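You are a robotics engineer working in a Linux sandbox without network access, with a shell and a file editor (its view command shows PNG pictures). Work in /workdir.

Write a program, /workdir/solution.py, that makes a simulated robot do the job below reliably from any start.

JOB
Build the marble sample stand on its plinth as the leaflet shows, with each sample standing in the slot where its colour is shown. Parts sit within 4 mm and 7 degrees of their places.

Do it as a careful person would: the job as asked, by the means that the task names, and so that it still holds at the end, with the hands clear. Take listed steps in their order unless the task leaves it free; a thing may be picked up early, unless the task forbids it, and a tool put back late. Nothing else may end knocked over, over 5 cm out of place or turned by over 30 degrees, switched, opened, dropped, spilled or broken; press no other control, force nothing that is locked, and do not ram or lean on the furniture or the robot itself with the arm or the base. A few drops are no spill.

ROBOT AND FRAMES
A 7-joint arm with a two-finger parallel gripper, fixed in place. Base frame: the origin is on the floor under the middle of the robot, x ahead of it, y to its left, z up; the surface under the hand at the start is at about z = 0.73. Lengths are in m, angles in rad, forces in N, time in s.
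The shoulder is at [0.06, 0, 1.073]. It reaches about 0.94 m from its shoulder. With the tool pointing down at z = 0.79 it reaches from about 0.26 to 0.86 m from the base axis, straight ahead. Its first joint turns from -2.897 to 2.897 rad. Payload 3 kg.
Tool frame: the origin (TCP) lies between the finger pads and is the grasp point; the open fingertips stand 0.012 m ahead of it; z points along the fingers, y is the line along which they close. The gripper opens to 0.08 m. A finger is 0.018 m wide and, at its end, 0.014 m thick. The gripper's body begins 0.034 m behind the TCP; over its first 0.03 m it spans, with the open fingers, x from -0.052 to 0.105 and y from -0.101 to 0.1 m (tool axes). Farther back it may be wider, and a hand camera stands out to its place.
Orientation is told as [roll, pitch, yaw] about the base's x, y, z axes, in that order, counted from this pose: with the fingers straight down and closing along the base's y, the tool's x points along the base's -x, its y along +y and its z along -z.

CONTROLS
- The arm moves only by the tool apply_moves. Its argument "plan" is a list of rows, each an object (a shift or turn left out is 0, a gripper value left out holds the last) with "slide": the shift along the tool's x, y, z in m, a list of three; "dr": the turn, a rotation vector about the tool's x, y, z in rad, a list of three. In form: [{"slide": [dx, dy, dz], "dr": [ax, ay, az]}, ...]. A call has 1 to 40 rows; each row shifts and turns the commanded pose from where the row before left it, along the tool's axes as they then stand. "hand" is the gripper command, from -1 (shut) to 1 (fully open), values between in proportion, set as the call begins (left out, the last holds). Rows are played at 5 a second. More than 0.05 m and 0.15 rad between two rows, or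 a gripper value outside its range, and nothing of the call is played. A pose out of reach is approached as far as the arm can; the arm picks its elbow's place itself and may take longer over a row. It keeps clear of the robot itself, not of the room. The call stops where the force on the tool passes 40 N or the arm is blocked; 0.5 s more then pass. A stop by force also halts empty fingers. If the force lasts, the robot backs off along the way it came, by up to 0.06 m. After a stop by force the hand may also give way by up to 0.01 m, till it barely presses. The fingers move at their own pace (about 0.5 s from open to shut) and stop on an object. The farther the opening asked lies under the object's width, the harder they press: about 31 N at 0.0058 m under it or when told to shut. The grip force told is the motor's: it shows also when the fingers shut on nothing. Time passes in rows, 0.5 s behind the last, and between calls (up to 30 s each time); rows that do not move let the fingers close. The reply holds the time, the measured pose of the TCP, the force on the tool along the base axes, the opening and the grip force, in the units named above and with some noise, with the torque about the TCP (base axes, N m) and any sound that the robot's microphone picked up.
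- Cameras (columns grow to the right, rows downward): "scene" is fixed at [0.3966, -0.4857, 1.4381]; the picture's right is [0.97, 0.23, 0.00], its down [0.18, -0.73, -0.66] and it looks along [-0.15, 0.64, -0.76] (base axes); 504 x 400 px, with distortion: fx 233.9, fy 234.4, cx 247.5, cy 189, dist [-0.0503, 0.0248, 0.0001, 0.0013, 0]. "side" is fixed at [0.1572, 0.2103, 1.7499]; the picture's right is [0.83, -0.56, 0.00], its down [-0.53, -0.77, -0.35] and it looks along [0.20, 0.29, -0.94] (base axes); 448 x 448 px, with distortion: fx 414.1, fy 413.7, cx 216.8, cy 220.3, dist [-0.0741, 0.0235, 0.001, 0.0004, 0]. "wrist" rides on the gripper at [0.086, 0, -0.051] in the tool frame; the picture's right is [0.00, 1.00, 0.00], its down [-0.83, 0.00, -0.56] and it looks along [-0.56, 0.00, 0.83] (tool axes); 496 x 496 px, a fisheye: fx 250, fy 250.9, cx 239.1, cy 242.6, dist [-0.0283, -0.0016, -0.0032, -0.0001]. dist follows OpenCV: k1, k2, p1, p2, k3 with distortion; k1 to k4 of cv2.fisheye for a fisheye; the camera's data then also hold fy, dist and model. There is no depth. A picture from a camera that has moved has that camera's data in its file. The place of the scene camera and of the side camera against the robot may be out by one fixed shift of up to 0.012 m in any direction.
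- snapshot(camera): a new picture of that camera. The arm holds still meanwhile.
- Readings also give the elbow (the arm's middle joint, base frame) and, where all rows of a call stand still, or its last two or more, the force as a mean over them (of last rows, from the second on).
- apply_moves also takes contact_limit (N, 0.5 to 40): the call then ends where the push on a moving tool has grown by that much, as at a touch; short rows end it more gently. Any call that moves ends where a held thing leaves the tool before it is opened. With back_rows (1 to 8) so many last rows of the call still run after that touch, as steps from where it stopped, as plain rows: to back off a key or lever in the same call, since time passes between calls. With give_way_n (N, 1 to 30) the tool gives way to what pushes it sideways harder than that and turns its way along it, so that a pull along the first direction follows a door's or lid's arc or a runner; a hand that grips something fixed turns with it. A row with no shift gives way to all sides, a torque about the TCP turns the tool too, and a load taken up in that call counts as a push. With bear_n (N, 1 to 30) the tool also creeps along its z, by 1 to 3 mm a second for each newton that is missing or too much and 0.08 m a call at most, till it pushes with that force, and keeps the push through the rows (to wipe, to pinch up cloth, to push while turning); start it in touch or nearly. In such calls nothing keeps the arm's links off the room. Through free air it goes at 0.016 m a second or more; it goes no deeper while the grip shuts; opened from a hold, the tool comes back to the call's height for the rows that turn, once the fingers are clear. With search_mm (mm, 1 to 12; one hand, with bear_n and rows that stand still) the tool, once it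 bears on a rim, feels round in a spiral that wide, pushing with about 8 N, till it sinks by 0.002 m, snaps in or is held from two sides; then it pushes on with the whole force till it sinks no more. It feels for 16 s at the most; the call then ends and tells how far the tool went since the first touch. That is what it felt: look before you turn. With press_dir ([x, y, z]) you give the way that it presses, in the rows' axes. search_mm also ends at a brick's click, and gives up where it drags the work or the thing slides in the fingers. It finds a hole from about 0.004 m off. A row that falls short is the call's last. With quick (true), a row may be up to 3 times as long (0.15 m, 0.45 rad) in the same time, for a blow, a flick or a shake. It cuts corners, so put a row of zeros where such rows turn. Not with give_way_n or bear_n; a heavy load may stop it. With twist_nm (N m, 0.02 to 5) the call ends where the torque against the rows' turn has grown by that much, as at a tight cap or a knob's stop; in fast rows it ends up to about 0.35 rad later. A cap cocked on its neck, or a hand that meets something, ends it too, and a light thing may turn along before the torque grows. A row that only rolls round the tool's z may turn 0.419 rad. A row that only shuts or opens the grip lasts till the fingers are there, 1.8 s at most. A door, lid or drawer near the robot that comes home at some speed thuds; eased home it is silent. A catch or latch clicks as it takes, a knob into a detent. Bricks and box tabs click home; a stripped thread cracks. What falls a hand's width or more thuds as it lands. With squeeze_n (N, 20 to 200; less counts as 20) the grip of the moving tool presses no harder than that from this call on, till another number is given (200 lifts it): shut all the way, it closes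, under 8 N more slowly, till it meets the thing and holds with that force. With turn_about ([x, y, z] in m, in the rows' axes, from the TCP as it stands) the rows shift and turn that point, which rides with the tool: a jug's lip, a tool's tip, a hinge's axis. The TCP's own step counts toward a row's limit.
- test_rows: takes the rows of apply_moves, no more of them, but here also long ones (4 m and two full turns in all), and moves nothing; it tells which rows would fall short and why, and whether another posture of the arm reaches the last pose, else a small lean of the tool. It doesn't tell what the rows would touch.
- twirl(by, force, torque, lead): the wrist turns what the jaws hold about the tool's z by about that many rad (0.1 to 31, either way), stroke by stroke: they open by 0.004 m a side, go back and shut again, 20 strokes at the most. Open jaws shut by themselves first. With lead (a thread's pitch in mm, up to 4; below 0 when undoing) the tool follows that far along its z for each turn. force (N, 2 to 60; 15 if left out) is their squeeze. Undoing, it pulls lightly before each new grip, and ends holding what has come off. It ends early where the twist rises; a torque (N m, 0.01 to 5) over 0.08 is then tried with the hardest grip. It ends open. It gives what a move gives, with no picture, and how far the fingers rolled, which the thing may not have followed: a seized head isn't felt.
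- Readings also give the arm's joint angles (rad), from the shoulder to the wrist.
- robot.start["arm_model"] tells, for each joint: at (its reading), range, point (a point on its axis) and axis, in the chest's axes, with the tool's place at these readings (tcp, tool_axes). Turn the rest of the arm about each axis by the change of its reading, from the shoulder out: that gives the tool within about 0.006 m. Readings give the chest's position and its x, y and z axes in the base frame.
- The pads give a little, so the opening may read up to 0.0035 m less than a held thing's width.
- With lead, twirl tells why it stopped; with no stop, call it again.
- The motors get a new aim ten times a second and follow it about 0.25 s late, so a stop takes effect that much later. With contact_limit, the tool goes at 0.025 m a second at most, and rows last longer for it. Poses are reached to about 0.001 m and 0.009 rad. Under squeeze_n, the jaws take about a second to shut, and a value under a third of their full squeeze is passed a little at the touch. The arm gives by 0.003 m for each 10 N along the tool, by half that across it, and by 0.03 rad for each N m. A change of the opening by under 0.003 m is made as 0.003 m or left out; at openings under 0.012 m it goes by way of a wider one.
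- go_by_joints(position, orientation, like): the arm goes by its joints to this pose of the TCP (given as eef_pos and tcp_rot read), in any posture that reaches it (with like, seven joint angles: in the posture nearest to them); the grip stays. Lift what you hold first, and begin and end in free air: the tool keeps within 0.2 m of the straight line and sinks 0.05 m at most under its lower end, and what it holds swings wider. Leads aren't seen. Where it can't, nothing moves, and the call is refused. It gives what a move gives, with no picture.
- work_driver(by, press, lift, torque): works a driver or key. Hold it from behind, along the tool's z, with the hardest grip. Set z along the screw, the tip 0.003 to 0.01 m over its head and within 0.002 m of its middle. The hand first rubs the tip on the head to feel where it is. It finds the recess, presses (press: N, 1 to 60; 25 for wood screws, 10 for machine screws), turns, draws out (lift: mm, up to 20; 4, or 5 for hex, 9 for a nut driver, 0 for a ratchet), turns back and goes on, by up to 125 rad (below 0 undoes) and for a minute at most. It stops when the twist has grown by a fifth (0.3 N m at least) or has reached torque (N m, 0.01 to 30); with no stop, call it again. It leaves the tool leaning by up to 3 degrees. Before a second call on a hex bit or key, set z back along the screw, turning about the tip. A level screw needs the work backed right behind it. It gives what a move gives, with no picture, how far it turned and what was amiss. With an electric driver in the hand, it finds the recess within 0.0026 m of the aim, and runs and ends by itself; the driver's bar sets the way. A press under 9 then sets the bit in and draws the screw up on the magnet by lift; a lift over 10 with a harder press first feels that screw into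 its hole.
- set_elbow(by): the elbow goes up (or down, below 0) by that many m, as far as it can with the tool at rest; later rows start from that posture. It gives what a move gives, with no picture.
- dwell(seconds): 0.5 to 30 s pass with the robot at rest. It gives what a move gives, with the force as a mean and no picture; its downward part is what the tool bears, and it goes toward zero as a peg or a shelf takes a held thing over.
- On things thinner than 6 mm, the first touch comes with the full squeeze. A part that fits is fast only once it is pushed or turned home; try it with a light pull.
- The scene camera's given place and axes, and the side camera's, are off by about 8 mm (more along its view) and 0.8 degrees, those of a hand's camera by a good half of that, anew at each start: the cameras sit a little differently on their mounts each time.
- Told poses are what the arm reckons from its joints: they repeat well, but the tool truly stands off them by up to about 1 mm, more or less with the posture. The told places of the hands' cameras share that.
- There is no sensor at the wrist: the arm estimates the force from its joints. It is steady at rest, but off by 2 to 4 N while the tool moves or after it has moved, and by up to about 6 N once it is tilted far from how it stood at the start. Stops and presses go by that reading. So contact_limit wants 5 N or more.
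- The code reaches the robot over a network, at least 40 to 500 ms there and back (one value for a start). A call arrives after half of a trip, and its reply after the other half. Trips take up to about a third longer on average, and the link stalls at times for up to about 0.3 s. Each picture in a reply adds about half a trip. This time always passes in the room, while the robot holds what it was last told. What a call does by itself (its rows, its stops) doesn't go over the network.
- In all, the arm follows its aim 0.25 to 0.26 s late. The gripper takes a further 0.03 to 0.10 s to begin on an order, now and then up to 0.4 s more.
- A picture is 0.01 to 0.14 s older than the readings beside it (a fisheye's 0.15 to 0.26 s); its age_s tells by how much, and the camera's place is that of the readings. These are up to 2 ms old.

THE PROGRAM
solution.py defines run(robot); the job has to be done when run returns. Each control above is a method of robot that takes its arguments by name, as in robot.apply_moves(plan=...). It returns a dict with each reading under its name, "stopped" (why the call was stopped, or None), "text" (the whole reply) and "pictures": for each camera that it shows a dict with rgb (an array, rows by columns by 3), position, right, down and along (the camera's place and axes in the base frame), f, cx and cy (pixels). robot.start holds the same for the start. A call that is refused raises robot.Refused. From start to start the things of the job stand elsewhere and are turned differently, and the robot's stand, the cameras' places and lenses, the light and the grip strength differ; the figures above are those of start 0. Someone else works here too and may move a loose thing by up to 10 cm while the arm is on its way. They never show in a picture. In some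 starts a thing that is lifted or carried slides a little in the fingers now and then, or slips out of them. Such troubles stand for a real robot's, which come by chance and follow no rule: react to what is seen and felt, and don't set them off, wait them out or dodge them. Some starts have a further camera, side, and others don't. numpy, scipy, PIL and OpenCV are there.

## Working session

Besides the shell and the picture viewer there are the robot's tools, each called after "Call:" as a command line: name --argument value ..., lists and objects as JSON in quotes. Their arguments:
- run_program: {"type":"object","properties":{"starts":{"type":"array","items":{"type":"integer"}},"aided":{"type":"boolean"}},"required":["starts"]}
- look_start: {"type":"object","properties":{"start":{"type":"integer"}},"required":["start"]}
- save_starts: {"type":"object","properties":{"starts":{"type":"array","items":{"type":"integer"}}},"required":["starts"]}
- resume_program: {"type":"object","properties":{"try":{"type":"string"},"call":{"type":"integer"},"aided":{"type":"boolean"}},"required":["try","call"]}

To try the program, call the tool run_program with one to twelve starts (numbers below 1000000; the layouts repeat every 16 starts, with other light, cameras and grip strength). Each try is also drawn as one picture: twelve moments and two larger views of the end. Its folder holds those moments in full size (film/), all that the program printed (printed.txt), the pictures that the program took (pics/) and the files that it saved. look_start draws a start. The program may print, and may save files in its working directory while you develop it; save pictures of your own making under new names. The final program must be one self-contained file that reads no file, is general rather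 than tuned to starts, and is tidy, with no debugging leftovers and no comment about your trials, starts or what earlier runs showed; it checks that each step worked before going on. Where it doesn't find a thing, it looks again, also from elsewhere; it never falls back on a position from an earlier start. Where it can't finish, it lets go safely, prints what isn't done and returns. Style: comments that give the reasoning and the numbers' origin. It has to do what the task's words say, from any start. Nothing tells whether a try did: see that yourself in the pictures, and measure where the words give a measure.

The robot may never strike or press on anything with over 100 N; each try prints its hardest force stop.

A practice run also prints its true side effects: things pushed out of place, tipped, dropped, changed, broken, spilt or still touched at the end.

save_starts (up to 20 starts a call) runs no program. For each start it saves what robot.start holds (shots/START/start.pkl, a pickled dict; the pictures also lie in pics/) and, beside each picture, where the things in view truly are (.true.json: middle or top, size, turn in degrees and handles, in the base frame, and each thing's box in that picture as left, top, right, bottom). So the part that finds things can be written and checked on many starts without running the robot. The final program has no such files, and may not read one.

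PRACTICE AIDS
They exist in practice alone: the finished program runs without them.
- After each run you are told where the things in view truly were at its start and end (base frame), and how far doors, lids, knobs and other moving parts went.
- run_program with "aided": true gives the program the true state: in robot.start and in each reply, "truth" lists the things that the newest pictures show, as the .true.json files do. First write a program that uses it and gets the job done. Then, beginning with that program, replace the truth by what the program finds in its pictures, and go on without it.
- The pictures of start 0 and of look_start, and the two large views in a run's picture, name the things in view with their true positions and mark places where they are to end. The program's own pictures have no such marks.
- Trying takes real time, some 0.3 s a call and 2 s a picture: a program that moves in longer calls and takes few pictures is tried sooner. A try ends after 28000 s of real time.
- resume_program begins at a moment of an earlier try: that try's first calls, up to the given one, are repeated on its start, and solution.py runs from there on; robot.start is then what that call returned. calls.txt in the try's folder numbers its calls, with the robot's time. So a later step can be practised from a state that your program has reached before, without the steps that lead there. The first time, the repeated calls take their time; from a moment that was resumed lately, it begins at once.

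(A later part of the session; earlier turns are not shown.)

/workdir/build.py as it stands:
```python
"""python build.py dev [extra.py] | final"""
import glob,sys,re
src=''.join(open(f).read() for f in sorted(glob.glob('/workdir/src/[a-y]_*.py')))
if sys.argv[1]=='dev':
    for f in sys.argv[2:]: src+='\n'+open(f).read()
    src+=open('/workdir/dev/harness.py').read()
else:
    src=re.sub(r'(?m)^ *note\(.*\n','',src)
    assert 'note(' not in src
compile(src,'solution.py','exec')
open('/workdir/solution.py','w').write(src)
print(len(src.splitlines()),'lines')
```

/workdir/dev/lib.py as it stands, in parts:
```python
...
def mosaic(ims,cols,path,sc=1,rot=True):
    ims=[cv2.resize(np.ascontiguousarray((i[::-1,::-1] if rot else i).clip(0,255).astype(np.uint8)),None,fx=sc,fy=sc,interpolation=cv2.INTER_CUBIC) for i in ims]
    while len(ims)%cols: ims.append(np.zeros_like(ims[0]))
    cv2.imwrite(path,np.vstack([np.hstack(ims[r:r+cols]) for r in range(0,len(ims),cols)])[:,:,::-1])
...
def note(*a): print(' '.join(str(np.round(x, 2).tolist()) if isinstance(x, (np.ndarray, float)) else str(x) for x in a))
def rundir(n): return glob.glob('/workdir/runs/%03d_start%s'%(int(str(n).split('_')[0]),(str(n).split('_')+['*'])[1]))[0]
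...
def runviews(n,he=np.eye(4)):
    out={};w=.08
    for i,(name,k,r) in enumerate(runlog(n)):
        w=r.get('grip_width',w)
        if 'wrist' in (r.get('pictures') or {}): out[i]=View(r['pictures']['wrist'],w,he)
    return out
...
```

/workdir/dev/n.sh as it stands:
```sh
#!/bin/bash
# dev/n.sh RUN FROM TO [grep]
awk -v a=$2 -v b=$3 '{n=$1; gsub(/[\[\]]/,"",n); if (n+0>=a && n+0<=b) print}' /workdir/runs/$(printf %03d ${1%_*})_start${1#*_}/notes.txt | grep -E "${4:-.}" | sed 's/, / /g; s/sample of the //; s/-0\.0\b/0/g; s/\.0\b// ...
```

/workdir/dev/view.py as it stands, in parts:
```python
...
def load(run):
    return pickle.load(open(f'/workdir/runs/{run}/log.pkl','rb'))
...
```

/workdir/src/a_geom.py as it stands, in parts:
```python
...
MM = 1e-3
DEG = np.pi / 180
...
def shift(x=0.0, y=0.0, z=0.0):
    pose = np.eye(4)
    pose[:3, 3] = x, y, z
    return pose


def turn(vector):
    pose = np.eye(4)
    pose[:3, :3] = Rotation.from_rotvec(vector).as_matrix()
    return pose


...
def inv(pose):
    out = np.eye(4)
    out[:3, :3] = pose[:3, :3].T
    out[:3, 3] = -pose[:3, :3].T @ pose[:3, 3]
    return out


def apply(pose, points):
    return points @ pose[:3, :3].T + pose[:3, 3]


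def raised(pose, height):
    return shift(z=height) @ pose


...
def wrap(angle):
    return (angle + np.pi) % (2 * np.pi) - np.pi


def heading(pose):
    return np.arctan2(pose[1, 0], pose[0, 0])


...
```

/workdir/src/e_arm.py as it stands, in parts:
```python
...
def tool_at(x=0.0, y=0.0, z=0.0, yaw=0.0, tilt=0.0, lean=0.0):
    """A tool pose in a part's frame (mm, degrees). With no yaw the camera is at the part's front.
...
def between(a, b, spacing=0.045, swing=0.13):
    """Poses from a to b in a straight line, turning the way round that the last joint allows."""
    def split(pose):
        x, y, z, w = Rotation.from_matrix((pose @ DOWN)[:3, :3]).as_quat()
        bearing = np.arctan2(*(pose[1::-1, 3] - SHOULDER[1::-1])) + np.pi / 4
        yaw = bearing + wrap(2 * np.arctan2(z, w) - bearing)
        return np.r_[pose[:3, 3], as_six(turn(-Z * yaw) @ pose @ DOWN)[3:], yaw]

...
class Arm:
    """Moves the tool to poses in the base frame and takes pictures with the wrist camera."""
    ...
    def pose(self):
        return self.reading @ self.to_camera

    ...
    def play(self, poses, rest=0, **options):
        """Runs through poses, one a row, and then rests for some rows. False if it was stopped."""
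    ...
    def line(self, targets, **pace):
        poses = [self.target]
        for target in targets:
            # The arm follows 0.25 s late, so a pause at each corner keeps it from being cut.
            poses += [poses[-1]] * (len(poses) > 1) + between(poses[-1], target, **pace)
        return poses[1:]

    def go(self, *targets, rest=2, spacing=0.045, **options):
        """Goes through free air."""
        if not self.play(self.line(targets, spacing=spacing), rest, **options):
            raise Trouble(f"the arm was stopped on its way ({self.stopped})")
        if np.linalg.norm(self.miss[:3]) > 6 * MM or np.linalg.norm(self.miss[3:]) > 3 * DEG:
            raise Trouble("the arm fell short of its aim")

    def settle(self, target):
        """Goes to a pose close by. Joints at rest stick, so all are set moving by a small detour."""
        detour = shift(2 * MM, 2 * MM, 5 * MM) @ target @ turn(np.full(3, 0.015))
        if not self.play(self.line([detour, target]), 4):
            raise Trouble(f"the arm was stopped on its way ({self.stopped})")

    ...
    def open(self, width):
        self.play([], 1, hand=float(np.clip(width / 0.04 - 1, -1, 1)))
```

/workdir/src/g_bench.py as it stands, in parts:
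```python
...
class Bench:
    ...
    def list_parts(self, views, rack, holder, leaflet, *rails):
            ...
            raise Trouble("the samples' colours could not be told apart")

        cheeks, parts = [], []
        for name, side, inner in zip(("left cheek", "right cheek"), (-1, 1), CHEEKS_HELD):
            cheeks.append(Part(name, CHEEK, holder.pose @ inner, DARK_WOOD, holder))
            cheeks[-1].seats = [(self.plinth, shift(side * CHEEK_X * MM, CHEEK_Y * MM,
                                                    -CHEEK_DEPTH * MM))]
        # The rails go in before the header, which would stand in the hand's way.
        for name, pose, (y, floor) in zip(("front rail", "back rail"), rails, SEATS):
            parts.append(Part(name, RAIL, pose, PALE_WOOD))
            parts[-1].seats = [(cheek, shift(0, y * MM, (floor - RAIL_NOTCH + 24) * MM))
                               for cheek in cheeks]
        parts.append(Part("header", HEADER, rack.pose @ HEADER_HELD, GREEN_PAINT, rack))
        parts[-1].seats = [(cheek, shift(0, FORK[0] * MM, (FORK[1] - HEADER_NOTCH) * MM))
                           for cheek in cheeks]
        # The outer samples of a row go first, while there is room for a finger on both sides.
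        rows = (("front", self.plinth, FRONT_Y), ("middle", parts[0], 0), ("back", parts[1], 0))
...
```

View /workdir/runs/014_start53/film.png

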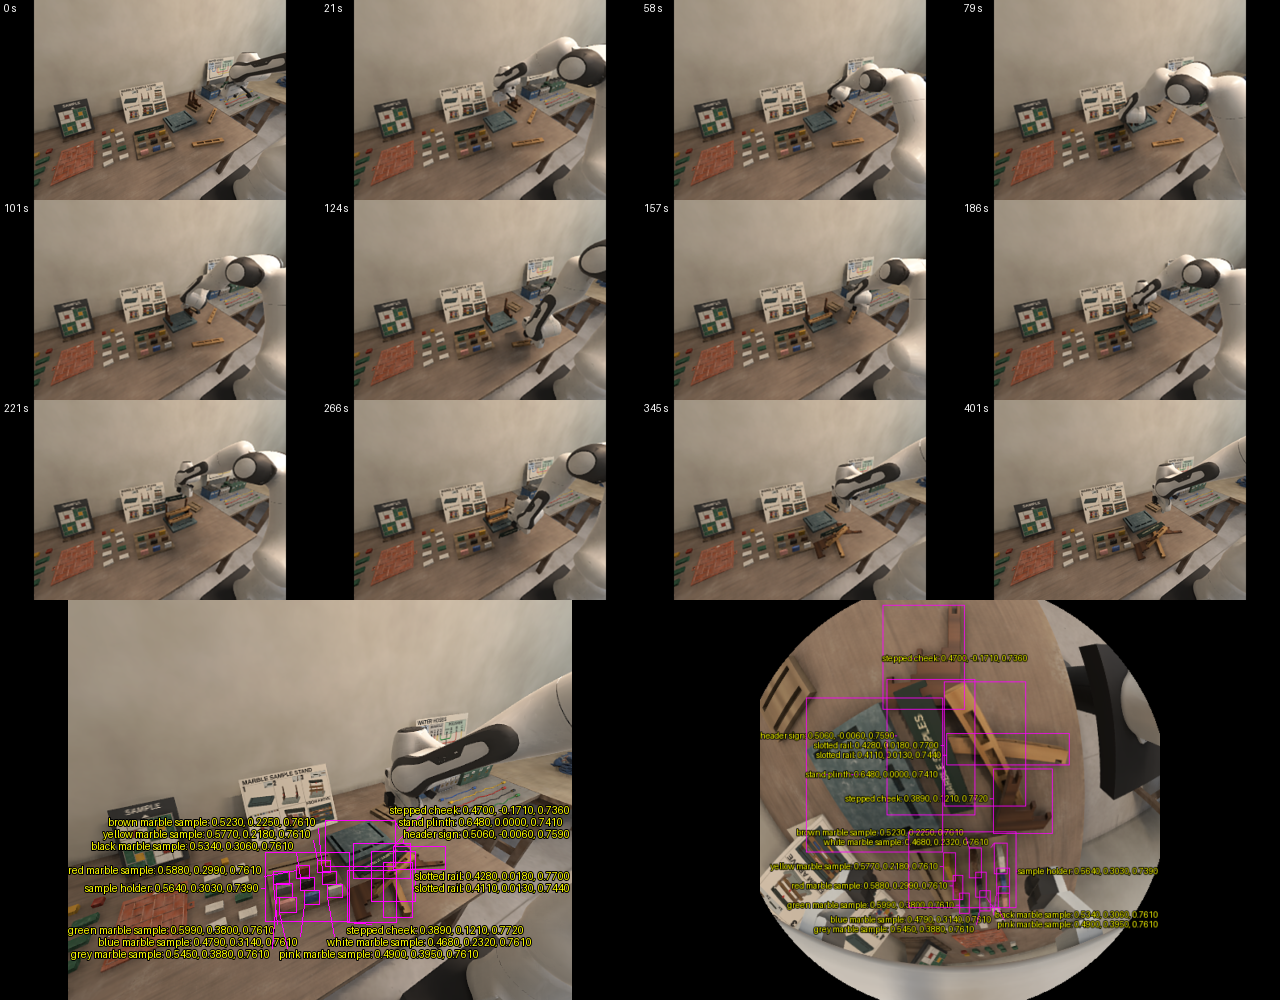

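```bash
cd /workdir; for d in runs/01[234]_start*; do echo "$d: $(grep -E '\] down (header|front rail|back rail)' $d/notes.txt | sed 's/, / /g; s/down //; s/True/T/; s/False/F/' | awk '{n=$1; $1=""; print n $0}' | sed 's/\] \[[^]]*\] \[[^]]*\]$/]/; s/front rail/F/; s/back rail/B/; s/header/H/' | tr '\n' ';' | cut -c1-330)"; done
cat > /tmp/t.py <<'E'
exec(open('/workdir/dev/lib.py').read())
L=pickle.load(open(rundir('14_53')+'/log.pkl','rb'))
for i in range(113,150):
    n,k,r=L[i]
    if 'eef_pos' in r: print(i,len(k['plan']),k.get('contact_limit'),np.array(r['eef_pos'])*1000,r['ft_force'],r['wrist_torque'],bool(r['stopped']))
E
python /tmp/t.py
```

```text
runs/012_start20: 
runs/013_start21: [84] F F [-0.19 -0.26];[107] B F [0.18 0.02];[128] H T [0.61 1.05];
runs/013_start32: [86] F F [0.39 0.39];[105] B T [0.03 -0.9];[124] H F [-0.44 -1.69];
runs/013_start35: 
runs/013_start47: [84] F T [-0.16 -0.53];[105] B F [0.08 -0.64];[126] H F [-0.31 -0.59];
runs/014_start48: [78] F T [0.83 -0.01];[97] B F [0.47 0.08];[120] H F [0.5 0.3];
runs/014_start49: [88] F T [0.16 -0.09];[107] B F [0.07 -0.83];[130] H F [0.48 -0.64];
runs/014_start50: [86] F T [0.16 0.2];[109] B F [-0.15 -0.83];[130] H F [0.38 -0.22];
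runs/014_start52: [88] F T [-0.13 0.03];[115] B F [0.29 -0.9];[140] H F [0.18 -0.38];
runs/014_start53: [80] F T [0.43 0.28];[103] B T [-0.27 -0.74];[122] H T [17.47 -0.07];[131] H T [13.09 13.48];[146] H T [22.06 17.94];
runs/014_start54: [94] F T [0.54 0.31];[115] B T [-1.26 0.1];[138] H T [7.11 3.92];[165] H F [-0.48 -0.53];
runs/014_start55: [102] F T [-0.15 0.34];[121] B F [-0.41 -0.07];[150] H T [4.26 7.83];[181] H T [10.95 12.63];[192] H T [12.4 12.88];[205] H T [11.66 13.16];[218] H T [12.3 12.53];[231] H T [11.62 13.69];[240] H T [11.91 13.65];[251] H T [10.69 13.89];[260] H T [11.22 13.14];[271] H T [11.58 11.85];[298] H T [14.89 15.2];[307] H T [15.62 15.19];
runs/014_start56: [96] F T [0.69 0.83];[117] B F [-0.15 0.84];[138] H T [-0.37 1.2];
runs/014_start57: [80] F T [0.21 0.24];[101] B T [0.6 -0.22];[122] H T [0.6 0.03];
runs/014_start58: [84] F T [-0.14 0.5];[107] B T [0.33 -0.1];[128] H F [0.77 0.32];
runs/014_start60: [101] F T [-0.3 0.25];[120] B F [-0.82 -0.19];[139] H T [0.5 -0.07];
runs/014_start61: [80] F T [0.45 0.52];
113 1 None [641.6 243.6 773.5] [0.6, -1.1, 0.2] [0.39, 0.02, -0.07] False
114 8 20 [641.7 244.2 795.3] [-0.4, -0.8, -0.6] [0.22, -0.08, 0.02] False
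115 2 None [641.3 244.1 823.6] [0.9, 0.6, 0.2] [-0.01, 0.0, 0.04] False
117 17 None [713.5 -44.5 968.5] [0.5, 0.5, 0.1] [0.0, 0.02, 0.0] False
119 7 None [712.7 -45.4 951.6] [1.7, -1.0, 0.4] [0.19, 0.2, 0.14] False
121 30 7 [713.7 -45.6 923.1] [0.2, -1.0, 2.6] [0.32, 0.03, 0.07] True
123 10 None [712.8 -45.9 957.8] [-0.3, -1.1, -0.9] [0.1, -0.01, -0.06] False
124 7 None [712.4 -35.2 950.4] [1.4, -0.7, 0.1] [0.14, 0.1, 0.0] False
126 7 None [712.1 -36.3 948.8] [1.7, -1.3, 0.2] [0.15, 0.18, -0.14] False
128 7 None [712.7 -36.3 949.4] [1.4, -0.7, -1.2] [0.15, 0.09, 0.04] False
130 30 8 [714.  -36.  929.4] [1.5, -0.6, 0.4] [0.08, 0.08, -0.07] True
132 7 None [712.8 -36.6 951.4] [0.6, -0.9, -1.3] [0.24, -0.01, -0.08] False
133 7 None [711.6 -35.  949. ] [1.2, -0.6, -0.7] [0.04, 0.11, 0.05] False
135 7 None [711.8 -35.3 948.4] [1.3, -0.3, -0.3] [0.16, 0.03, -0.01] False
137 7 None [712.3 -35.2 949.1] [0.9, 0.5, -0.1] [0.07, 0.12, 0.04] False
139 7 None [712.3 -35.1 949.6] [0.5, 0.0, -0.8] [-0.02, 0.0, -0.03] False
141 7 None [712.3 -35.6 948.2] [0.1, -0.3, 0.9] [0.08, -0.08, 0.07] False
143 7 None [712.4 -35.6 948.7] [0.7, -0.9, 0.5] [0.25, 0.14, -0.06] False
145 30 9 [713.4 -35.3 935.7] [-0.1, -1.2, 1.8] [0.42, 0.07, 0.09] True
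147 6 None [712.5 -35.4 952.6] [0.6, -0.9, -0.6] [0.09, -0.04, -0.05] False
148 7 None [712.6 -35.9 950.2] [1.4, -1.4, 2.4] [0.02, -0.06, 0.17] False
```

```bash
cd /workdir; cat > dev/x_drift.py <<'E'
def run(robot):
    arm = Arm(robot)
    out = {}
    for name, P, T in [("H90", shift(.648, 0, .752) @ turn(-Z * np.pi / 2), tool_at(45, 66, 200, 90)),
                       ("H45", shift(.423, .564, .752) @ turn(-Z * np.pi / 4), tool_at(45, 66, 200, 90)),
                       ("R45", shift(.423, .564, .752) @ turn(-Z * np.pi / 4), tool_at(0, -12, 170, -90)),
                       ("S90", shift(.648, 0, .752) @ turn(-Z * np.pi / 2), tool_at(62, 34, 170, 0, 30)),
                       ("S45", shift(.529, .458, .752) @ turn(-Z * np.pi / 4), tool_at(-62, -58, 150, 0, 10))]:
        target = P @ T
        arm.go(raised(target, 0.02), rest=3)
        for variant in range(3):
            rows = []
            for rep in range(3):
                def err(t):
                    return apply(inv(P), arm.pose[:3, 3])[:2] * 1000 - apply(inv(P), t[:3, 3])[:2] * 1000, wrap(heading(arm.pose) - heading(t)) / DEG
                for _ in range(2):
                    if variant == 0:
                        arm.settle(target)
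                    elif variant == 1:
                        detour = shift(2 * MM, 2 * MM, 9 * MM) @ target @ turn(np.full(3, 0.015))
                        arm.play(arm.line([detour, raised(target, 5 * MM)]) + [raised(target, 5 * MM)] + [raised(target, h * MM) for h in (3.3, 1.7, 0)], 3)
                    else:
                        arm.play([raised(target, 6 * MM)] * 2 + [raised(target, h * MM) for h in (4, 2, 0)], 3)
                    e0 = err(target)
                row = [np.r_[e0]]
                for d in (3, 15, 33):
                    keep = arm.aim, arm.landings
                    poses = between(arm.target, raised(arm.target, -(d - (0, 3, 15)[(3, 15, 33).index(d)]) * MM), 1.2 * MM)
                    arm.play(poses, contact_limit=7)
                    arm.aim = poses[-1]
                    row.append(np.r_[err(target)] - row[0])
                arm.go(raised(target, 0.02), rest=1)
                rows.append(np.concatenate(row))
            for r in rows: note(name, variant, r)
E
python build.py dev dev/x_drift.py
```

```text
1662 lines
```

Call:
run_program --starts '[48]' --aided true

```text
start 48: the program ran to its end; ended at 637 s after 275 calls; force stops 0; side effects: none; picture: runs/015_start48/film.png
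truly, at the start (base frame, m): stepped cheek middle [0.668, 0.485, 0.823], turned -49.0 degrees; stepped cheek middle [0.712, 0.436, 0.823], turned -49.0 degrees; slotted rail middle [0.465, 0.214, 0.742], turned -176.0 degrees; slotted rail middle [0.603, 0.313, 0.742], turned -61.0 degrees; header sign middle [0.233, 0.802, 0.759], turned -54.0 degrees; black marble sample middle [0.141, 0.734, 0.761], turned -54.0 degrees; yellow marble sample middle [0.234, 0.701, 0.761], turned -54.0 degrees; green marble sample middle [0.136, 0.833, 0.761], turned -54.0 degrees; red marble sample middle [0.185, 0.767, 0.761], turned -54.0 degrees; white marble sample middle [0.145, 0.635, 0.761], turned -54.0 degrees; blue marble sample middle [0.096, 0.701, 0.761], turned -54.0 degrees; brown marble sample middle [0.189, 0.668, 0.761], turned -54.0 degrees; pink marble sample middle [0.048, 0.767, 0.761], turned -54.0 degrees; grey marble sample middle [0.092, 0.8, 0.761], turned -54.0 degrees; stand plinth middle [0.423, 0.564, 0.741], turned -45.0 degrees; cheek holder middle [0.69, 0.46, 0.742], turned -49.0 degrees
truly, at the end (base frame, m): stepped cheek middle [0.668, 0.485, 0.823], turned -49.0 degrees; stepped cheek middle [0.712, 0.436, 0.823], turned -49.0 degrees; slotted rail middle [0.465, 0.214, 0.742], turned -176.0 degrees; slotted rail middle [0.603, 0.313, 0.742], turned -61.0 degrees; header sign middle [0.233, 0.802, 0.759], turned -54.0 degrees; black marble sample middle [0.141, 0.734, 0.761], turned -54.0 degrees; yellow marble sample middle [0.234, 0.701, 0.761], turned -54.0 degrees; green marble sample middle [0.136, 0.833, 0.761], turned -54.0 degrees; red marble sample middle [0.185, 0.767, 0.761], turned -54.0 degrees; white marble sample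 middle [0.145, 0.635, 0.761], turned -54.0 degrees; blue marble sample middle [0.096, 0.701, 0.761], turned -54.0 degrees; brown marble sample middle [0.189, 0.668, 0.761], turned -54.0 degrees; pink marble sample middle [0.048, 0.767, 0.761], turned -54.0 degrees; grey marble sample middle [0.092, 0.8, 0.761], turned -54.0 degrees; stand plinth middle [0.423, 0.564, 0.741], turned -45.0 degrees; cheek holder middle [0.69, 0.46, 0.742], turned -49.0 degrees
```

```bash
cd /workdir; python - <<'E'
import re,numpy as np
np.set_printoptions(suppress=True,linewidth=200,precision=2)
D={}
for l in open('runs/015_start48/notes.txt'):
    m=re.match(r'\[\d+\] (\w+) (\d) (\[.*\])',l)
    if m: D.setdefault((m[1],m[2]),[]).append(eval(m[3]))
for k,v in D.items():
    v=np.array(v);print(k,' | '.join(' '.join('%5.2f'%x for x in v.mean(0)[i:i+3]) for i in (0,3,6,9)),' sd',' '.join('%4.2f'%x for x in v.std(0)[[0,1,2,3,4,6,7]]))
E
```

```text
('H90', '0')  0.27  0.33 -0.01 | -0.10 -0.33  0.00 | -0.17 -0.10  0.00 | -0.60 -0.07  0.04  sd 0.17 0.12 0.03 0.14 0.48 0.37 0.41
('H90', '1')  0.17  0.17  0.01 |  0.07 -0.13  0.00 |  0.03  0.03  0.00 | -0.17  0.07  0.00  sd 0.12 0.31 0.08 0.09 0.09 0.25 0.05
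('H90', '2')  0.13 -0.03 -0.03 | -0.07  0.17  0.00 |  0.13  0.37 -0.04 |  0.03 -0.03 -0.04  sd 0.39 0.21 0.05 0.09 0.19 0.21 0.17
('H45', '0')  0.23  0.30  0.01 | -0.28  0.05  0.00 | -0.17 -0.21  0.00 | -0.28  0.14  0.00  sd 0.07 0.18 0.22 0.25 0.09 0.39 0.17
('H45', '1')  0.02 -0.00  0.07 |  0.00  0.19  0.00 | -0.12  0.07  0.00 | -0.35 -0.02  0.00  sd 0.23 0.50 0.18 0.10 0.14 0.45 0.17
('H45', '2') -0.05  0.02 -0.11 | -0.38 -0.24  0.00 | -0.19  0.23  0.00 | -0.12  0.02  0.00  sd 0.44 0.26 0.14 0.44 0.47 0.18 0.14
('R45', '0') -0.28  0.03  0.02 |  0.09 -0.14  0.00 | -0.05  0.05  0.00 |  0.05 -0.05  0.00  sd 0.21 0.42 0.08 0.20 0.17 0.20 0.16
('R45', '1')  0.02  0.10  0.06 | -0.05 -0.05  0.00 |  0.05  0.09  0.00 |  0.05  0.33  0.00  sd 0.03 0.31 0.09 0.03 0.14 0.26 0.13
('R45', '2') -0.14 -0.11  0.00 |  0.09  0.00  0.00 |  0.16  0.12  0.00 |  0.07  0.26  0.00  sd 0.06 0.36 0.02 0.14 0.10 0.12 0.09
('S90', '0')  0.03 -0.10  0.07 |  0.07  0.07 -0.07 | -0.07  0.17 -0.04 |  0.23  0.03 -0.04  sd 0.21 0.22 0.05 0.17 0.12 0.25 0.19
('S90', '1')  0.20  0.03  0.06 |  0.13  0.00  0.00 |  0.40  0.43  0.00 |  0.27  0.23  0.00  sd 0.16 0.12 0.17 0.12 0.08 0.22 0.12
('S90', '2') -0.03  0.07 -0.10 | -0.23 -0.17  0.00 | -0.17  0.20  0.00 | -0.17 -0.03  0.00  sd 0.12 0.25 0.16 0.41 0.31 0.58 0.36
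('S45', '0')  0.18  0.13 -0.06 | -0.09 -0.14  0.00 | -0.35 -0.17  0.00 | -0.26 -0.03  0.00  sd 0.18 0.38 0.12 0.12 0.45 0.18 0.34
('S45', '1') -0.03  0.11 -0.23 |  0.24  0.05  0.00 | -0.02 -0.07  0.00 |  0.12  0.12  0.00  sd 0.75 0.07 0.06 0.45 0.14 0.37 0.11
('S45', '2') -0.25  0.32  0.02 |  0.02  0.12  0.00 |  0.40 -0.30  0.00 |  0.42 -0.05  0.00  sd 0.19 0.18 0.05 0.16 0.03 0.24 0.16
```

```bash
cd /workdir; dev/n.sh 14_55 121 185 'grip|hold |off|down|TROUBLE|closed|confirm' | cut -c1-130| head -50; echo; dev/n.sh 14_54 118 170 'grip|hold |off|down|TROUBLE|closed|confirm'| cut -c1-130
cat > /tmp/t.py <<'E'
exec(open('/workdir/dev/lib.py').read())
L=pickle.load(open(rundir('14_55')+'/log.pkl','rb'))
o=None
for i in range(125,152):
    n,k,r=L[i]
    t=[(t['centre'],t['tilt'],t['yaw']) for t in r.get('truth',[]) if 'header' in t['name']]
    if 'eef_pos' in r: print(i,len(k['plan']),k.get('contact_limit'),np.array(r['eef_pos'])*1000,r['tcp_rot'],r['ft_force'],t,bool(r['stopped']))
E
python /tmp/t.py
```

```text
[121] hold [-0.13 0.03 -1 0.09 0.07 -0.09] 0.81 0.75 95 far [0.16 -1.2 -0.06] 0.66
[121] down back rail False [-0.41 -0.07] [0 0] [-1.7 -2.8 3.7]
[124] confirm back rail 0.9 0.54 [0.04 0.06 0.03]
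[124] grip header 0 [45 0 36 0 0 180] 0 0 [0.64 0.8 -1.18] False
[130] at grip [-0.21 0.01 -0.72 0.12 -0.03 0.37]
[131] closed 5.4 [-1.4 1.9 -2.5]
[134] hold [-0.01 -0.1 0 0.33 -0.07 0.06] 0.86 0.78 44 far [4.27 -1.89 0.61] 0.44
[136] hold [0 -0.04 -0.04 0.28 -0.08 0.11] 0.75 0.71 44 far [8.78 -2.86 0.92] 0.37
[138] hold [-0.01 0.01 -0.11 0.13 0.05 0.1] 0.67 0.64 44 far [-7.33 -4.01 -1] 0.34
[138] off [0.08 0.29 -0.18] [0.09 0.99]
[140] hold [0 -0.09 0.05 0.19 -0.02 0.15] 0.68 0.65 44 far [-1.94 -1.4 -0.08] 0.34
[140] off [0.04 0.35 -0.05] [0.05 0.52]
[142] hold [-0.06 0 -0.08 0.08 0.01 0.08] 0.63 0.42 44 far [3.85 -3.04 -4.57] 0.62
[142] off [1.44 -0.74 6.59] [1.77 1.51]
[144] hold [0.05 -0.42 0.12 -0.17 -0.14 0.38] 0.46 0.33 44 far [7.05 6.95 1.6] 0.52
[144] off [8.56 -0.02 -7.57] [8.63 0.92]
[146] hold [0.02 -0.05 -0.03 -0.05 -0.06 0.11] 0.44 0.23 40 far [-6.6 -1.76 -1.85] 0.43
[146] off [-8.59 0.7 2.9] [8.67 0.78]
[148] hold [-0.03 -0.02 -0.01 0.06 0.11 0.01] 0.51 0.35 39 far [5.21 -0.64 1.11] 0.33
[148] off [0.91 -0.23 -0.48] [0.93 0.38]
[150] hold [0 -0.18 -0.09 -0.02 0.03 -0.05] 0.47 0.28 40 far [0.18 3.31 0.7] 0.48
[150] down header True [4.26 7.83] [0 0] [-0.2 -0.9 -1.4]
[153] hold [-0.01 -0.04 0.05 0.01 -0.03 0.06] 0.46 0.24 39 far [-9.76 1.31 0.33] 0.3
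[153] TROUBLE header it doesn't show in the fingers None 5.4
[160] grip header 0 [-45 0 36 0 0 0] 0 0 [0.41 0.29 -1.57] False
[165] at grip [0.59 -0.18 -0.19 0.07 0.05 -0.05]
[166] closed 5.4 [-1.2 0.3 -1.6]
[169] hold [0 0.03 -0.18 -0.44 -0.05 0.14] 0.69 0.43 51 far [10.17 0.77 -0.09] 0.7
[171] hold [-0.05 0.04 -0.23 -0.03 0.09 0.03] 0.58 0.34 42 far [-2.31 -1.85 0.78] 0.5
[173] hold [0 0.13 -0.16 -0.05 -0.01 -0.04] 0.56 0.32 42 far [8.75 0.14 -0.79] 0.57
[173] off [-8.77 0.51 0.21] [8.8 0.61]
[175] hold [0 0.07 -0.22 -0.09 0.06 -0.03] 0.57 0.45 41 far [7.62 -1.68 0.6] 0.6
[175] off [-0.81 -0.08 0.69] [0.82 0.08]
[177] hold [0 -0.18 -0.11 -0.08 -0.04 0.21] 0.56 0.42 40 far [2.45 -1.17 0.04] 0.57
[177] off [-0.09 -0.52 -0.38] [0.11 1.71]
[179] hold [-0.02 -0.05 -0.22 -0.06 -0.02 0.04] 0.58 0.43 41 far [2.68 -1.09 0.11] 0.58
[179] off [0.49 0.3 -0.31] [0.51 0.31]
[181] hold [0 -0.09 -0.23 -0.14 -0.04 0.21] 0.6 0.41 41 far [3.45 -0.82 -0.06] 0.57
[181] down header True [10.95 12.63] [0 0] [1.1 1.3 -0.3]
[184] hold [0 -0.01 -0.18 -0.1 0.01 0.06] 0.58 0.45 41 far [-0.19 -1.86 -0.33] 0.35
[184] off [0.34 -0.47 0.01] [0.36 0.5]

[118] confirm back rail 0.84 0.63 [0.18 -0.03 -0.19]
[118] grip header 2 [45 0 36 23.49 0 178.46] 3 0 [0.68 0.74 -1.3] False
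[124] at grip [0.4 -0.57 -0.08 -0.28 -0.22 0.19]
[125] closed 5.7 [0.4 2.2 -0.9]
[128] hold [0.12 -0.1 -0.31 -0.04 0 0.07] 0.55 0.46 80 far [0.93 -1.22 4.97] 0.39
[130] hold [0.11 0.01 -0.6 0.08 -0.13 0.05] 0.53 0.51 80 far [4.44 -0.78 0.32] 0.32
[132] hold [0.17 0.02 -0.49 0.02 -0.07 0.06] 0.54 0.52 80 far [4.35 -0.84 0.33] 0.29
[132] off [-0.38 -0.17 -0.14] [0.39 0.64]
[134] hold [0.14 0.01 -0.63 0.01 -0.07 0.06] 0.58 0.55 81 far [4.86 -0.92 0.38] 0.3
[134] off [-0.11 0.48 0.25] [0.12 0.71]
[136] hold [0.28 -0.03 -0.53 0.09 -0.11 0.07] 0.56 0.47 80 far [4.81 -0.82 0.37] 0.32
[136] off [0.03 -0.21 0.44] [0.04 0.47]
[138] hold [0.04 -0.19 -0.13 0.07 -0.12 0.14] 0.41 0.27 70 far [0.27 0.54 -4.55] 0.44
[138] down header True [7.11 3.92] [0 0] [1.5 -0.1 -0.8]
[141] hold [0.05 -0.05 -0.03 0.06 -0.14 0.19] 0.41 0.28 80 far [7.43 -0.9 0.63] 0.22
[141] off [-0.67 -0.15 0.37] [0.68 0.29]
[143] hold [-0.03 -0.06 -0.31 -0.05 -0.07 0.14] 0.37 0.2 80 far [-1.14 -0.72 -0.27] 0.21
[143] TROUBLE header it doesn't show in the fingers None 5.7
[150] grip header 0 [-45 0 36 0 0 0] 0 0 [0.41 0.29 -1.68] False
[155] at grip [0.81 0.32 -0.24 0 0.08 -0.23]
[156] closed 5.7 [-1 1 1.5]
[159] hold [0.11 -0.02 -0.1 0.01 -0.08 0.04] 0.7 0.66 85 far [1.58 -0.72 0.04] 0.46
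[161] hold [0.15 -0.07 -0.04 0.13 -0.24 0.09] 0.62 0.62 85 far [4.62 -0.49 0.36] 0.46
[163] hold [0.13 -0.03 -0.02 0.09 -0.16 0.04] 0.64 0.63 85 far [4.61 -0.22 0.41] 0.41
[163] off [-0.27 0.06 -0.27] [0.28 0.09]
[165] hold [0.06 0.02 -0.15 -0.06 -0.06 0.03] 0.6 0.52 67 far [1.37 -0.3 0.19] 0.41
[165] down header False [-0.48 -0.53] [0 0] [2.6 3.6 3.3]
[168] confirm header 0.66 0.53 [0.11 0.29 -8.03]
[168] TROUBLE header it has not stayed in its seat None 11.6
125 2 None [520.3 515.6 937.7] [0.0, 0.0, 2.355] [-0.3, 0.7, -1.7] [([0.265, 0.714, 0.759], 0, -41.0)] False
126 1 None [520.2 515.6 938.2] [0.0, 0.0, 2.355] [-0.4, 0.1, -1.1] [([0.265, 0.714, 0.759], 0, -41.0)] False
127 14 None [301.8 678.9 819.5] [-0.002, -0.002, 2.422] [-0.7, -0.6, -0.1] [([0.265, 0.714, 0.759], 0, -41.0)] False
129 11 10 [301.3 681.  779.2] [-0.002, -0.002, 2.414] [-1.8, 1.2, -3.0] [([0.265, 0.714, 0.759], 0, -41.0)] False
130 3 None [301.3 681.  780.5] [-0.002, -0.002, 2.405] [-1.6, 1.9, -3.4] [([0.265, 0.714, 0.759], 0, -41.0)] False
131 1 None [301.4 681.1 780.5] [0.007, 0.002, 2.407] [-1.4, 1.9, -2.5] [([0.265, 0.714, 0.759], 0, -42.0)] False
132 8 20 [301.5 680.8 801.9] [0.0, 0.0, 2.414] [-0.6, 1.7, -2.6] [([0.265, 0.713, 0.781], 0, -42.0)] False
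133 2 None [301.8 681.2 829.9] [0.0, 0.0, 2.414] [0.7, 0.2, 0.3] [([0.265, 0.714, 0.809], 0, -42.0)] False
135 18 None [574.7 506.5 972.7] [0.009, 0.0, 2.353] [-1.0, 1.3, -1.3] [([0.54, 0.541, 0.951], 0, -45.0)] False
137 7 None [575.4 507.3 956.4] [0.005, 0.0, 2.366] [-1.7, -0.7, -0.9] [([0.54, 0.542, 0.935], 0, -44.0)] False
139 7 None [575.2 506.6 956.1] [0.0, -0.009, 2.36] [-1.0, 0.6, -2.1] [([0.54, 0.541, 0.935], 1, -45.0)] False
141 7 None [575.  506.4 956.3] [-0.002, -0.003, 2.366] [-2.3, 0.9, -0.1] [([0.54, 0.541, 0.935], 0, -44.0)] False
143 7 None [572.2 509.4 953.5] [-0.002, 0.079, 2.356] [-1.3, 1.9, -2.5] [([0.539, 0.543, 0.929], 4, -45.0)] False
145 7 None [567.1 514.8 959.7] [-0.007, 0.042, 2.365] [0.1, 2.0, -0.7] [([0.533, 0.549, 0.936], 2, -44.0)] False
147 7 None [571.5 509.3 958.7] [-0.007, 0.075, 2.367] [1.1, 0.9, -1.1] [([0.538, 0.543, 0.934], 4, -44.0)] False
149 29 7 [571.6 510.  936.1] [0.0, 0.085, 2.363] [-0.2, -0.9, -1.4] [([0.537, 0.544, 0.915], 0, -45.0)] True
151 9 None [571.6 509.5 966.7] [-0.003, 0.075, 2.372] [0.0, 0.1, -2.6] [([0.537, 0.544, 0.946], 1, -44.0)] False
```

```bash
cd /workdir; cat > /tmp/t.py <<'E'
exec(open('/workdir/dev/lib.py').read())
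ims=[]
for r,cs in (('14_55',(134,142)),('14_53',(120,122)),('14_54',(136,138))):
    V=runviews(r)
    for c in cs: ims.append(((V[c].rgb/255)**.7*255)[130:496,110:370])
mosaic(ims,6,'/tmp/a.png',1.15*1,rot=True)
mosaic([i[20:260,50:210] for i in ims],3,'/tmp/b.png',3,rot=True)
E
python /tmp/t.py
```

```text
(no output)
```

View /tmp/a.png

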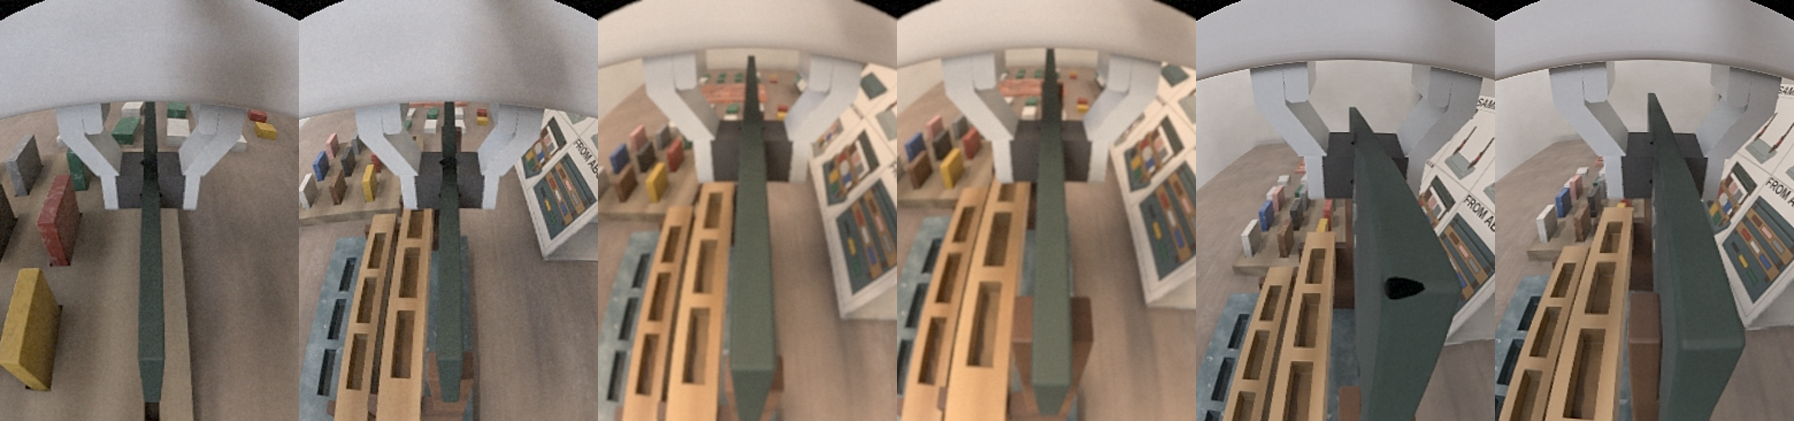

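```bash
cd /workdir; for d in runs/01[34]_start*; do echo "${d#runs/}: $(grep -E '\] down .*(cheek|sample)' $d/notes.txt | python -c "
import sys,re
o=[]
for l in sys.stdin:
    m=re.match(r'\[(\d+)\] down (.*) (True|False) (\[.*?\]) ([\(\[].*?[\)\]])',l);h=eval(m[4]);n=m[2].split()
    o.append('%s:%s%s %s %.0f/%.0f'%(m[1],n[0][0],n[-2][0] if len(n)>2 else 'C',m[3][0],min(h),max(h)))
print('; '.join(o))")"; done
```

```text
013_start21: 37:lC F -0/1; 59:rC F -0/-0; 151:lf T -1/-1; 171:rf T 0/0
013_start32: 37:lC F -0/0; 65:rC F 0/0; 143:lf F -1/-0; 161:rf T -1/-0
013_start35: 
013_start47: 39:lC T 1/1; 63:rC T -0/0; 145:lf T -1/-0; 167:rf T 10/11; 174:rf F -1/-1
014_start48: 35:lC F -0/0; 57:rC T -1/-0; 145:lf T 0/0; 163:rf T -0/0; 183:cf F 8/8; 203:lm F -4/-2; 223:rm F -1/-0
014_start49: 37:lC F -0/1; 63:rC T -1/1; 149:lf T -0/0; 169:rf T 10/10; 174:rf F -1/-1
014_start50: 37:lC F -0/0; 61:rC F -0/-0; 151:lf T 0/0; 171:rf T 11/12; 180:rf T 11/12; 191:rf F 0/0
014_start52: 37:lC F -1/-0; 63:rC F -0/0; 161:lf F -0/0; 179:rf T 0/0; 198:cf T 10/11; 207:cf F 11/11; 216:cf F 10/11; 223:cf F 11/11; 232:cf F 11/11; 237:cf F 9/9; 259:lm F -3/-1; 279:rm T -1/-1
014_start53: 35:lC F 0/0; 59:rC F -0/-0
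014_start54: 35:lC F -0/1; 57:rC F -0/-0; 186:lf F -0/0; 204:rf T 12/12; 213:rf T 13/13; 218:rf F 0/1
014_start55: 55:lC F -0/1; 77:rC F -1/-0; 379:lf F -0/-0; 399:rf F 0/0
014_start56: 43:lC T -0/0; 71:rC F -1/-1; 167:lf F 0/1; 189:rf T 0/0; 209:cf F 9/10; 218:cf F 9/10; 236:lm T 10/11; 245:lm T 11/11; 252:lm F -1/-0; 270:rm F -0/0
014_start57: 37:lC F -1/-0; 59:rC F -0/0; 143:lf T -0/-0; 165:rf T 10/11; 174:rf T 10/10; 189:rf F -1/-0; 220:cf T 11/11; 227:cf F 9/9; 247:lm T 11/12; 254:lm T 11/11; 259:lm F 0/0; 277:rm F -1/-0
014_start58: 39:lC T 0/0; 61:rC F -0/-0; 149:lf F -0/0; 169:rf T -3/-1; 187:cf F 8/9; 205:lm F -0/0; 223:rm F -3/-0
014_start60: 43:lC F -1/-1; 67:rC T -0/0; 166:lf F -0/-0; 186:rf T 11/11; 193:rf T 12/12; 198:rf F 0/1; 220:cf F 9/9; 242:lm F -0/-0; 260:rm T 8/8; 273:rm T 8/8; 284:rm T 8/8; 289:rm T 8/8; 296:rm T 8/8; 309:rm F -1/-1
014_start61: 37:lC F -1/-0; 59:rC F -1/-0
```

```bash
cd /workdir; dev/n.sh 14_54 187 220 'grip|hold |off|down|refit|follow|confirm' | cut -c1-125; echo; dev/n.sh 14_52 182 240 'grip|hold |off|down|confirm' | cut -c1-125
cat > /tmp/t.py <<'E'
exec(open('/workdir/dev/lib.py').read())
ims=[]
for r,cs in (('14_54',(184,202,204,216)),('14_52',(196,198,207,237))):
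    V=runviews(r)
    for c in cs: ims.append(((V[c].rgb/255)**.7*255)[60:440,60:440])
mosaic(ims,4,'/tmp/a.png',1.1,rot=True)
E
python /tmp/t.py
```

```text
[189] follow plinth [-0.07 -0.17 0.31 0.17 -0.02 0.02] 0.79 0.76 505
[189] refit left front row [0.09 0.29 0.07 0.06 0.05 -0.55] 0.7 0.69 46
[189] confirm left front row 0.69 0.58 [0.09 0.29 0.07]
[189] grip right front row 0.67 [0 0 44.35 15.69 -15.69 89] 0 0 [0.66 0.5 0.67] False
[192] follow rack [-0.2 -0.2 0.02 0.17 -0.07 -0.29] 0.73 0.72 191
[192] refit right front row [0.01 0.28 -0.23 0.06 0.11 -0.1] 0.78 0.76 46
[194] at grip [-0.08 -0.04 -0.28 0.08 -0.02 0.03]
[198] hold [0.19 -0.06 0.17 0.17 0.3 0.06] 0.71 0.69 52 far [0.11 -0.99 0.54] 0.84
[200] hold [0.77 -0.05 0.04 -0.06 0.39 0] 0.62 0.57 52 far [0.77 -1.05 0.67] 0.79
[200] follow plinth [-0.16 -0.04 -0.17 -0.07 0.01 0.05] 0.8 0.74 384
[202] hold [0 0.05 0.03 0.07 0.26 -0.09] 0.84 0.84 52 far [-0.05 0.03 0.44] 0.84
[202] follow plinth [0.04 0.08 0.42 0.01 0.02 -0.02] 0.79 0.72 348
[202] off [0.16 -0.26 0.11] [0.17 0.32]
[204] hold [-0.31 0.05 0.01 0.18 0.56 0.12] 0.85 0.84 40 far [-0.74 0.08 1.37] 0.85
[204] follow plinth [0.02 -0.09 -0.1 0.07 0.01 0.02] 0.76 0.71 322
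[204] down right front row True [11.85 11.78 12.27 12.19] (0 0) [0.6 -0.1 0.9]
[207] hold [0.02 0.09 0.01 0.13 0.31 -0.19] 0.84 0.82 52 far [-0.03 0.01 0.54] 0.82
[207] follow plinth [0.01 0.05 -0.05 -0.04 0 0.01] 0.79 0.73 352
[207] off [-0.57 -0.32 -0.13] [0.59 0.4]
[209] hold [0.02 0.09 0 0.13 0.31 -0.18] 0.84 0.84 52 far [-0.13 0.01 0.72] 0.84
[209] follow plinth [0.17 0.02 -0.05 -0.07 -0.01 -0.01] 0.79 0.73 355
[209] off [-0.21 -0.49 0.21] [0.23 0.54]
[211] hold [0.05 0.1 0 0.13 0.32 -0.17] 0.84 0.82 52 far [0.01 0 0.55] 0.83
[211] follow plinth [-0.27 0.07 0.05 0.04 -0.01 -0.01] 0.8 0.73 355
[211] off [0.16 0.01 -0.08] [0.17 0.05]
[213] hold [-0.16 0.1 0 0.2 0.55 0.1] 0.86 0.85 40 far [-0.59 0.07 1.35] 0.85
[213] follow plinth [0.12 0.09 -0.04 0.06 0.03 0] 0.77 0.72 335
[213] down right front row True [12.7 12.66 12.68 12.63] (0 0.8) [0.8 0.1 1.5]
[216] hold [-0.02 0.06 0.01 0.13 0.29 -0.18] 0.84 0.83 52 far [-0.09 0.02 0.51] 0.83
[216] follow plinth [0.04 0.06 0.18 -0.04 0 -0.01] 0.8 0.74 352
[216] off [-0.08 0.06 0.2] [0.13 0.28]
[218] hold [-0.18 0.07 -0.01 0.16 0.73 0.12] 0.83 0.81 34 far [-0.59 -0.05 2.03] 0.84
[218] follow plinth [0.02 -0.33 0.07 0.12 0.02 -0.01] 0.73 0.7 318
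[218] down right front row False [0.59 0.49 0.56 0.46] (0 -0.8) [0.1 -1.7 7.6]

[182] confirm right front row 0.71 0.49 [-0.23 -0.06 0.07]
[182] grip centre front row 8.3 [0 0 55 0 0 90] 0 8.3 [0.56 0.63 0.6] False
[188] at grip [-0.16 -0.23 0.15 0.08 0.11 0.2]
[192] hold [0.14 0.12 0.19 0.12 0.1 0.01] 0.53 0.42 54 far [-1.27 1.35 -0.21] 0.65
[194] hold [-0.63 -0.02 0.33 0.12 -0.31 -0.02] 0.7 0.68 54 far [-0.97 0.55 -0.35] 0.69
[196] hold [-0.6 -0.23 0.37 0.08 -0.21 -0.07] 0.7 0.7 54 far [-1.47 1 0.1] 0.72
[196] off [-0.11 -0.19 0.51] [0.12 0.23]
[198] hold [0.4 -0.52 0.11 0.21 0.18 0.05] 0.74 0.67 41 far [-0.26 -0.17 -2] 0.63
[198] down centre front row True [10.56 10.4 10.8 10.64] (0 0) [1.2 -0.4 0.9]
[201] hold [-0.73 -0.16 0.37 0.07 -0.29 -0.05] 0.71 0.7 54 far [-1.35 0.88 0.05] 0.73
[201] off [0.33 1.69 -0.23] [0.34 1.69]
[203] hold [-0.81 -0.12 0.43 0.08 -0.27 -0.01] 0.72 0.7 54 far [-1.35 0.85 -0.04] 0.71
[203] off [0.2 0.65 0.08] [0.21 0.71]
[205] hold [-0.72 -0.17 0.37 0.07 -0.3 -0.04] 0.71 0.7 54 far [-1.35 0.87 -0.02] 0.72
[205] off [0.4 -0.32 0.16] [0.42 0.38]
[207] hold [-0.83 -0.13 0.01 0.06 -0.08 0.06] 0.67 0.63 42 far [-0.36 -0.11 -2] 0.64
[207] down centre front row False [10.79 10.67 10.78 10.66] (0 0.8) [-0.5 0.5 6.2]
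[210] hold [-0.78 -0.15 0.39 0.07 -0.27 -0.02] 0.7 0.69 54 far [-1.34 0.83 -0.03] 0.71
[210] off [-0.2 0.35 -0.38] [0.23 0.47]
[212] hold [-0.63 -0.2 0.32 0.09 -0.29 -0.03] 0.69 0.69 54 far [-1.26 0.76 -0.16] 0.71
[212] off [0.53 -0.33 -0.37] [0.54 0.4]
[214] hold [-0.8 -0.13 0.4 0.08 -0.31 -0.02] 0.71 0.69 54 far [-1.33 0.83 -0.05] 0.71
[214] off [0 0.14 -0.37] [0.04 0.26]
[216] hold [-0.63 -0.23 0.15 -0.11 -0.69 -0.21] 0.64 0.59 42 far [-0.34 -0.11 -1.94] 0.61
[216] down centre front row False [10.52 10.64 10.49 10.61] (0 -0.8) [-1.5 0.1 6.6]
[219] hold [-0.76 -0.14 0.36 0.04 -0.32 -0.05] 0.73 0.72 54 far [-1.17 0.6 -0.4] 0.72
[219] off [-0.06 -0.42 -0.43] [0.08 0.52]
[221] hold [-0.77 -0.14 0.39 0.08 -0.25 -0.01] 0.71 0.7 54 far [-1.41 0.9 0.05] 0.72
[221] off [-0.36 -0.05 -0.54] [0.38 0.11]
[223] hold [-0.6 -0.25 0.08 -0.11 -0.74 -0.23] 0.64 0.59 42 far [-0.3 -0.15 -1.92] 0.61
[223] down centre front row False [10.61 10.74 10.56 10.68] (0.7 0) [1.1 -1.4 4.7]
[226] hold [-0.76 -0.14 0.32 0.06 -0.39 -0.06] 0.74 0.72 54 far [-0.88 0.22 -1.03] 0.74
[226] off [-0.02 -0.57 -0.47] [0.05 0.7]
[228] hold [-0.76 -0.16 0.34 0.04 -0.38 -0.07] 0.74 0.72 54 far [-1.2 0.67 -0.24] 0.72
[228] off [-0.43 -0.17 -0.2] [0.45 0.25]
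[230] hold [-0.78 -0.15 0.35 0.06 -0.37 -0.05] 0.73 0.71 54 far [-1.24 0.71 -0.21] 0.72
[230] off [-0.28 -0.04 -0.71] [0.29 0.08]
[232] hold [-0.77 -0.11 -0.01 0.1 -0.01 0.09] 0.66 0.62 42 far [-0.23 -0.18 -1.88] 0.65
[232] down centre front row False [10.67 10.61 10.78 10.72] (-0.7 0) [-0.9 -2 6.9]
[235] hold [-0.73 -0.13 0.33 0.09 -0.31 -0.02] 0.73 0.71 54 far [-1.07 0.55 -0.36] 0.71
[235] off [0.03 -0.22 -0.47] [0.04 0.29]
[237] hold [-0.77 -0.12 -0.02 0.11 -0.04 0.08] 0.67 0.63 40 far [-0.25 -0.18 -1.94] 0.66
[237] down centre front row False [8.54 8.53 8.76 8.75] (0 1.6) [1.1 -0.6 0.1]
[240] confirm centre front row 0.94 0.7 [0.34 0.91 -1.33]
[240] grip left middle row 0 [0 0 43.38 7.85 -7.85 89.75] 0 0 [0.59 0.51 0.75] False
```

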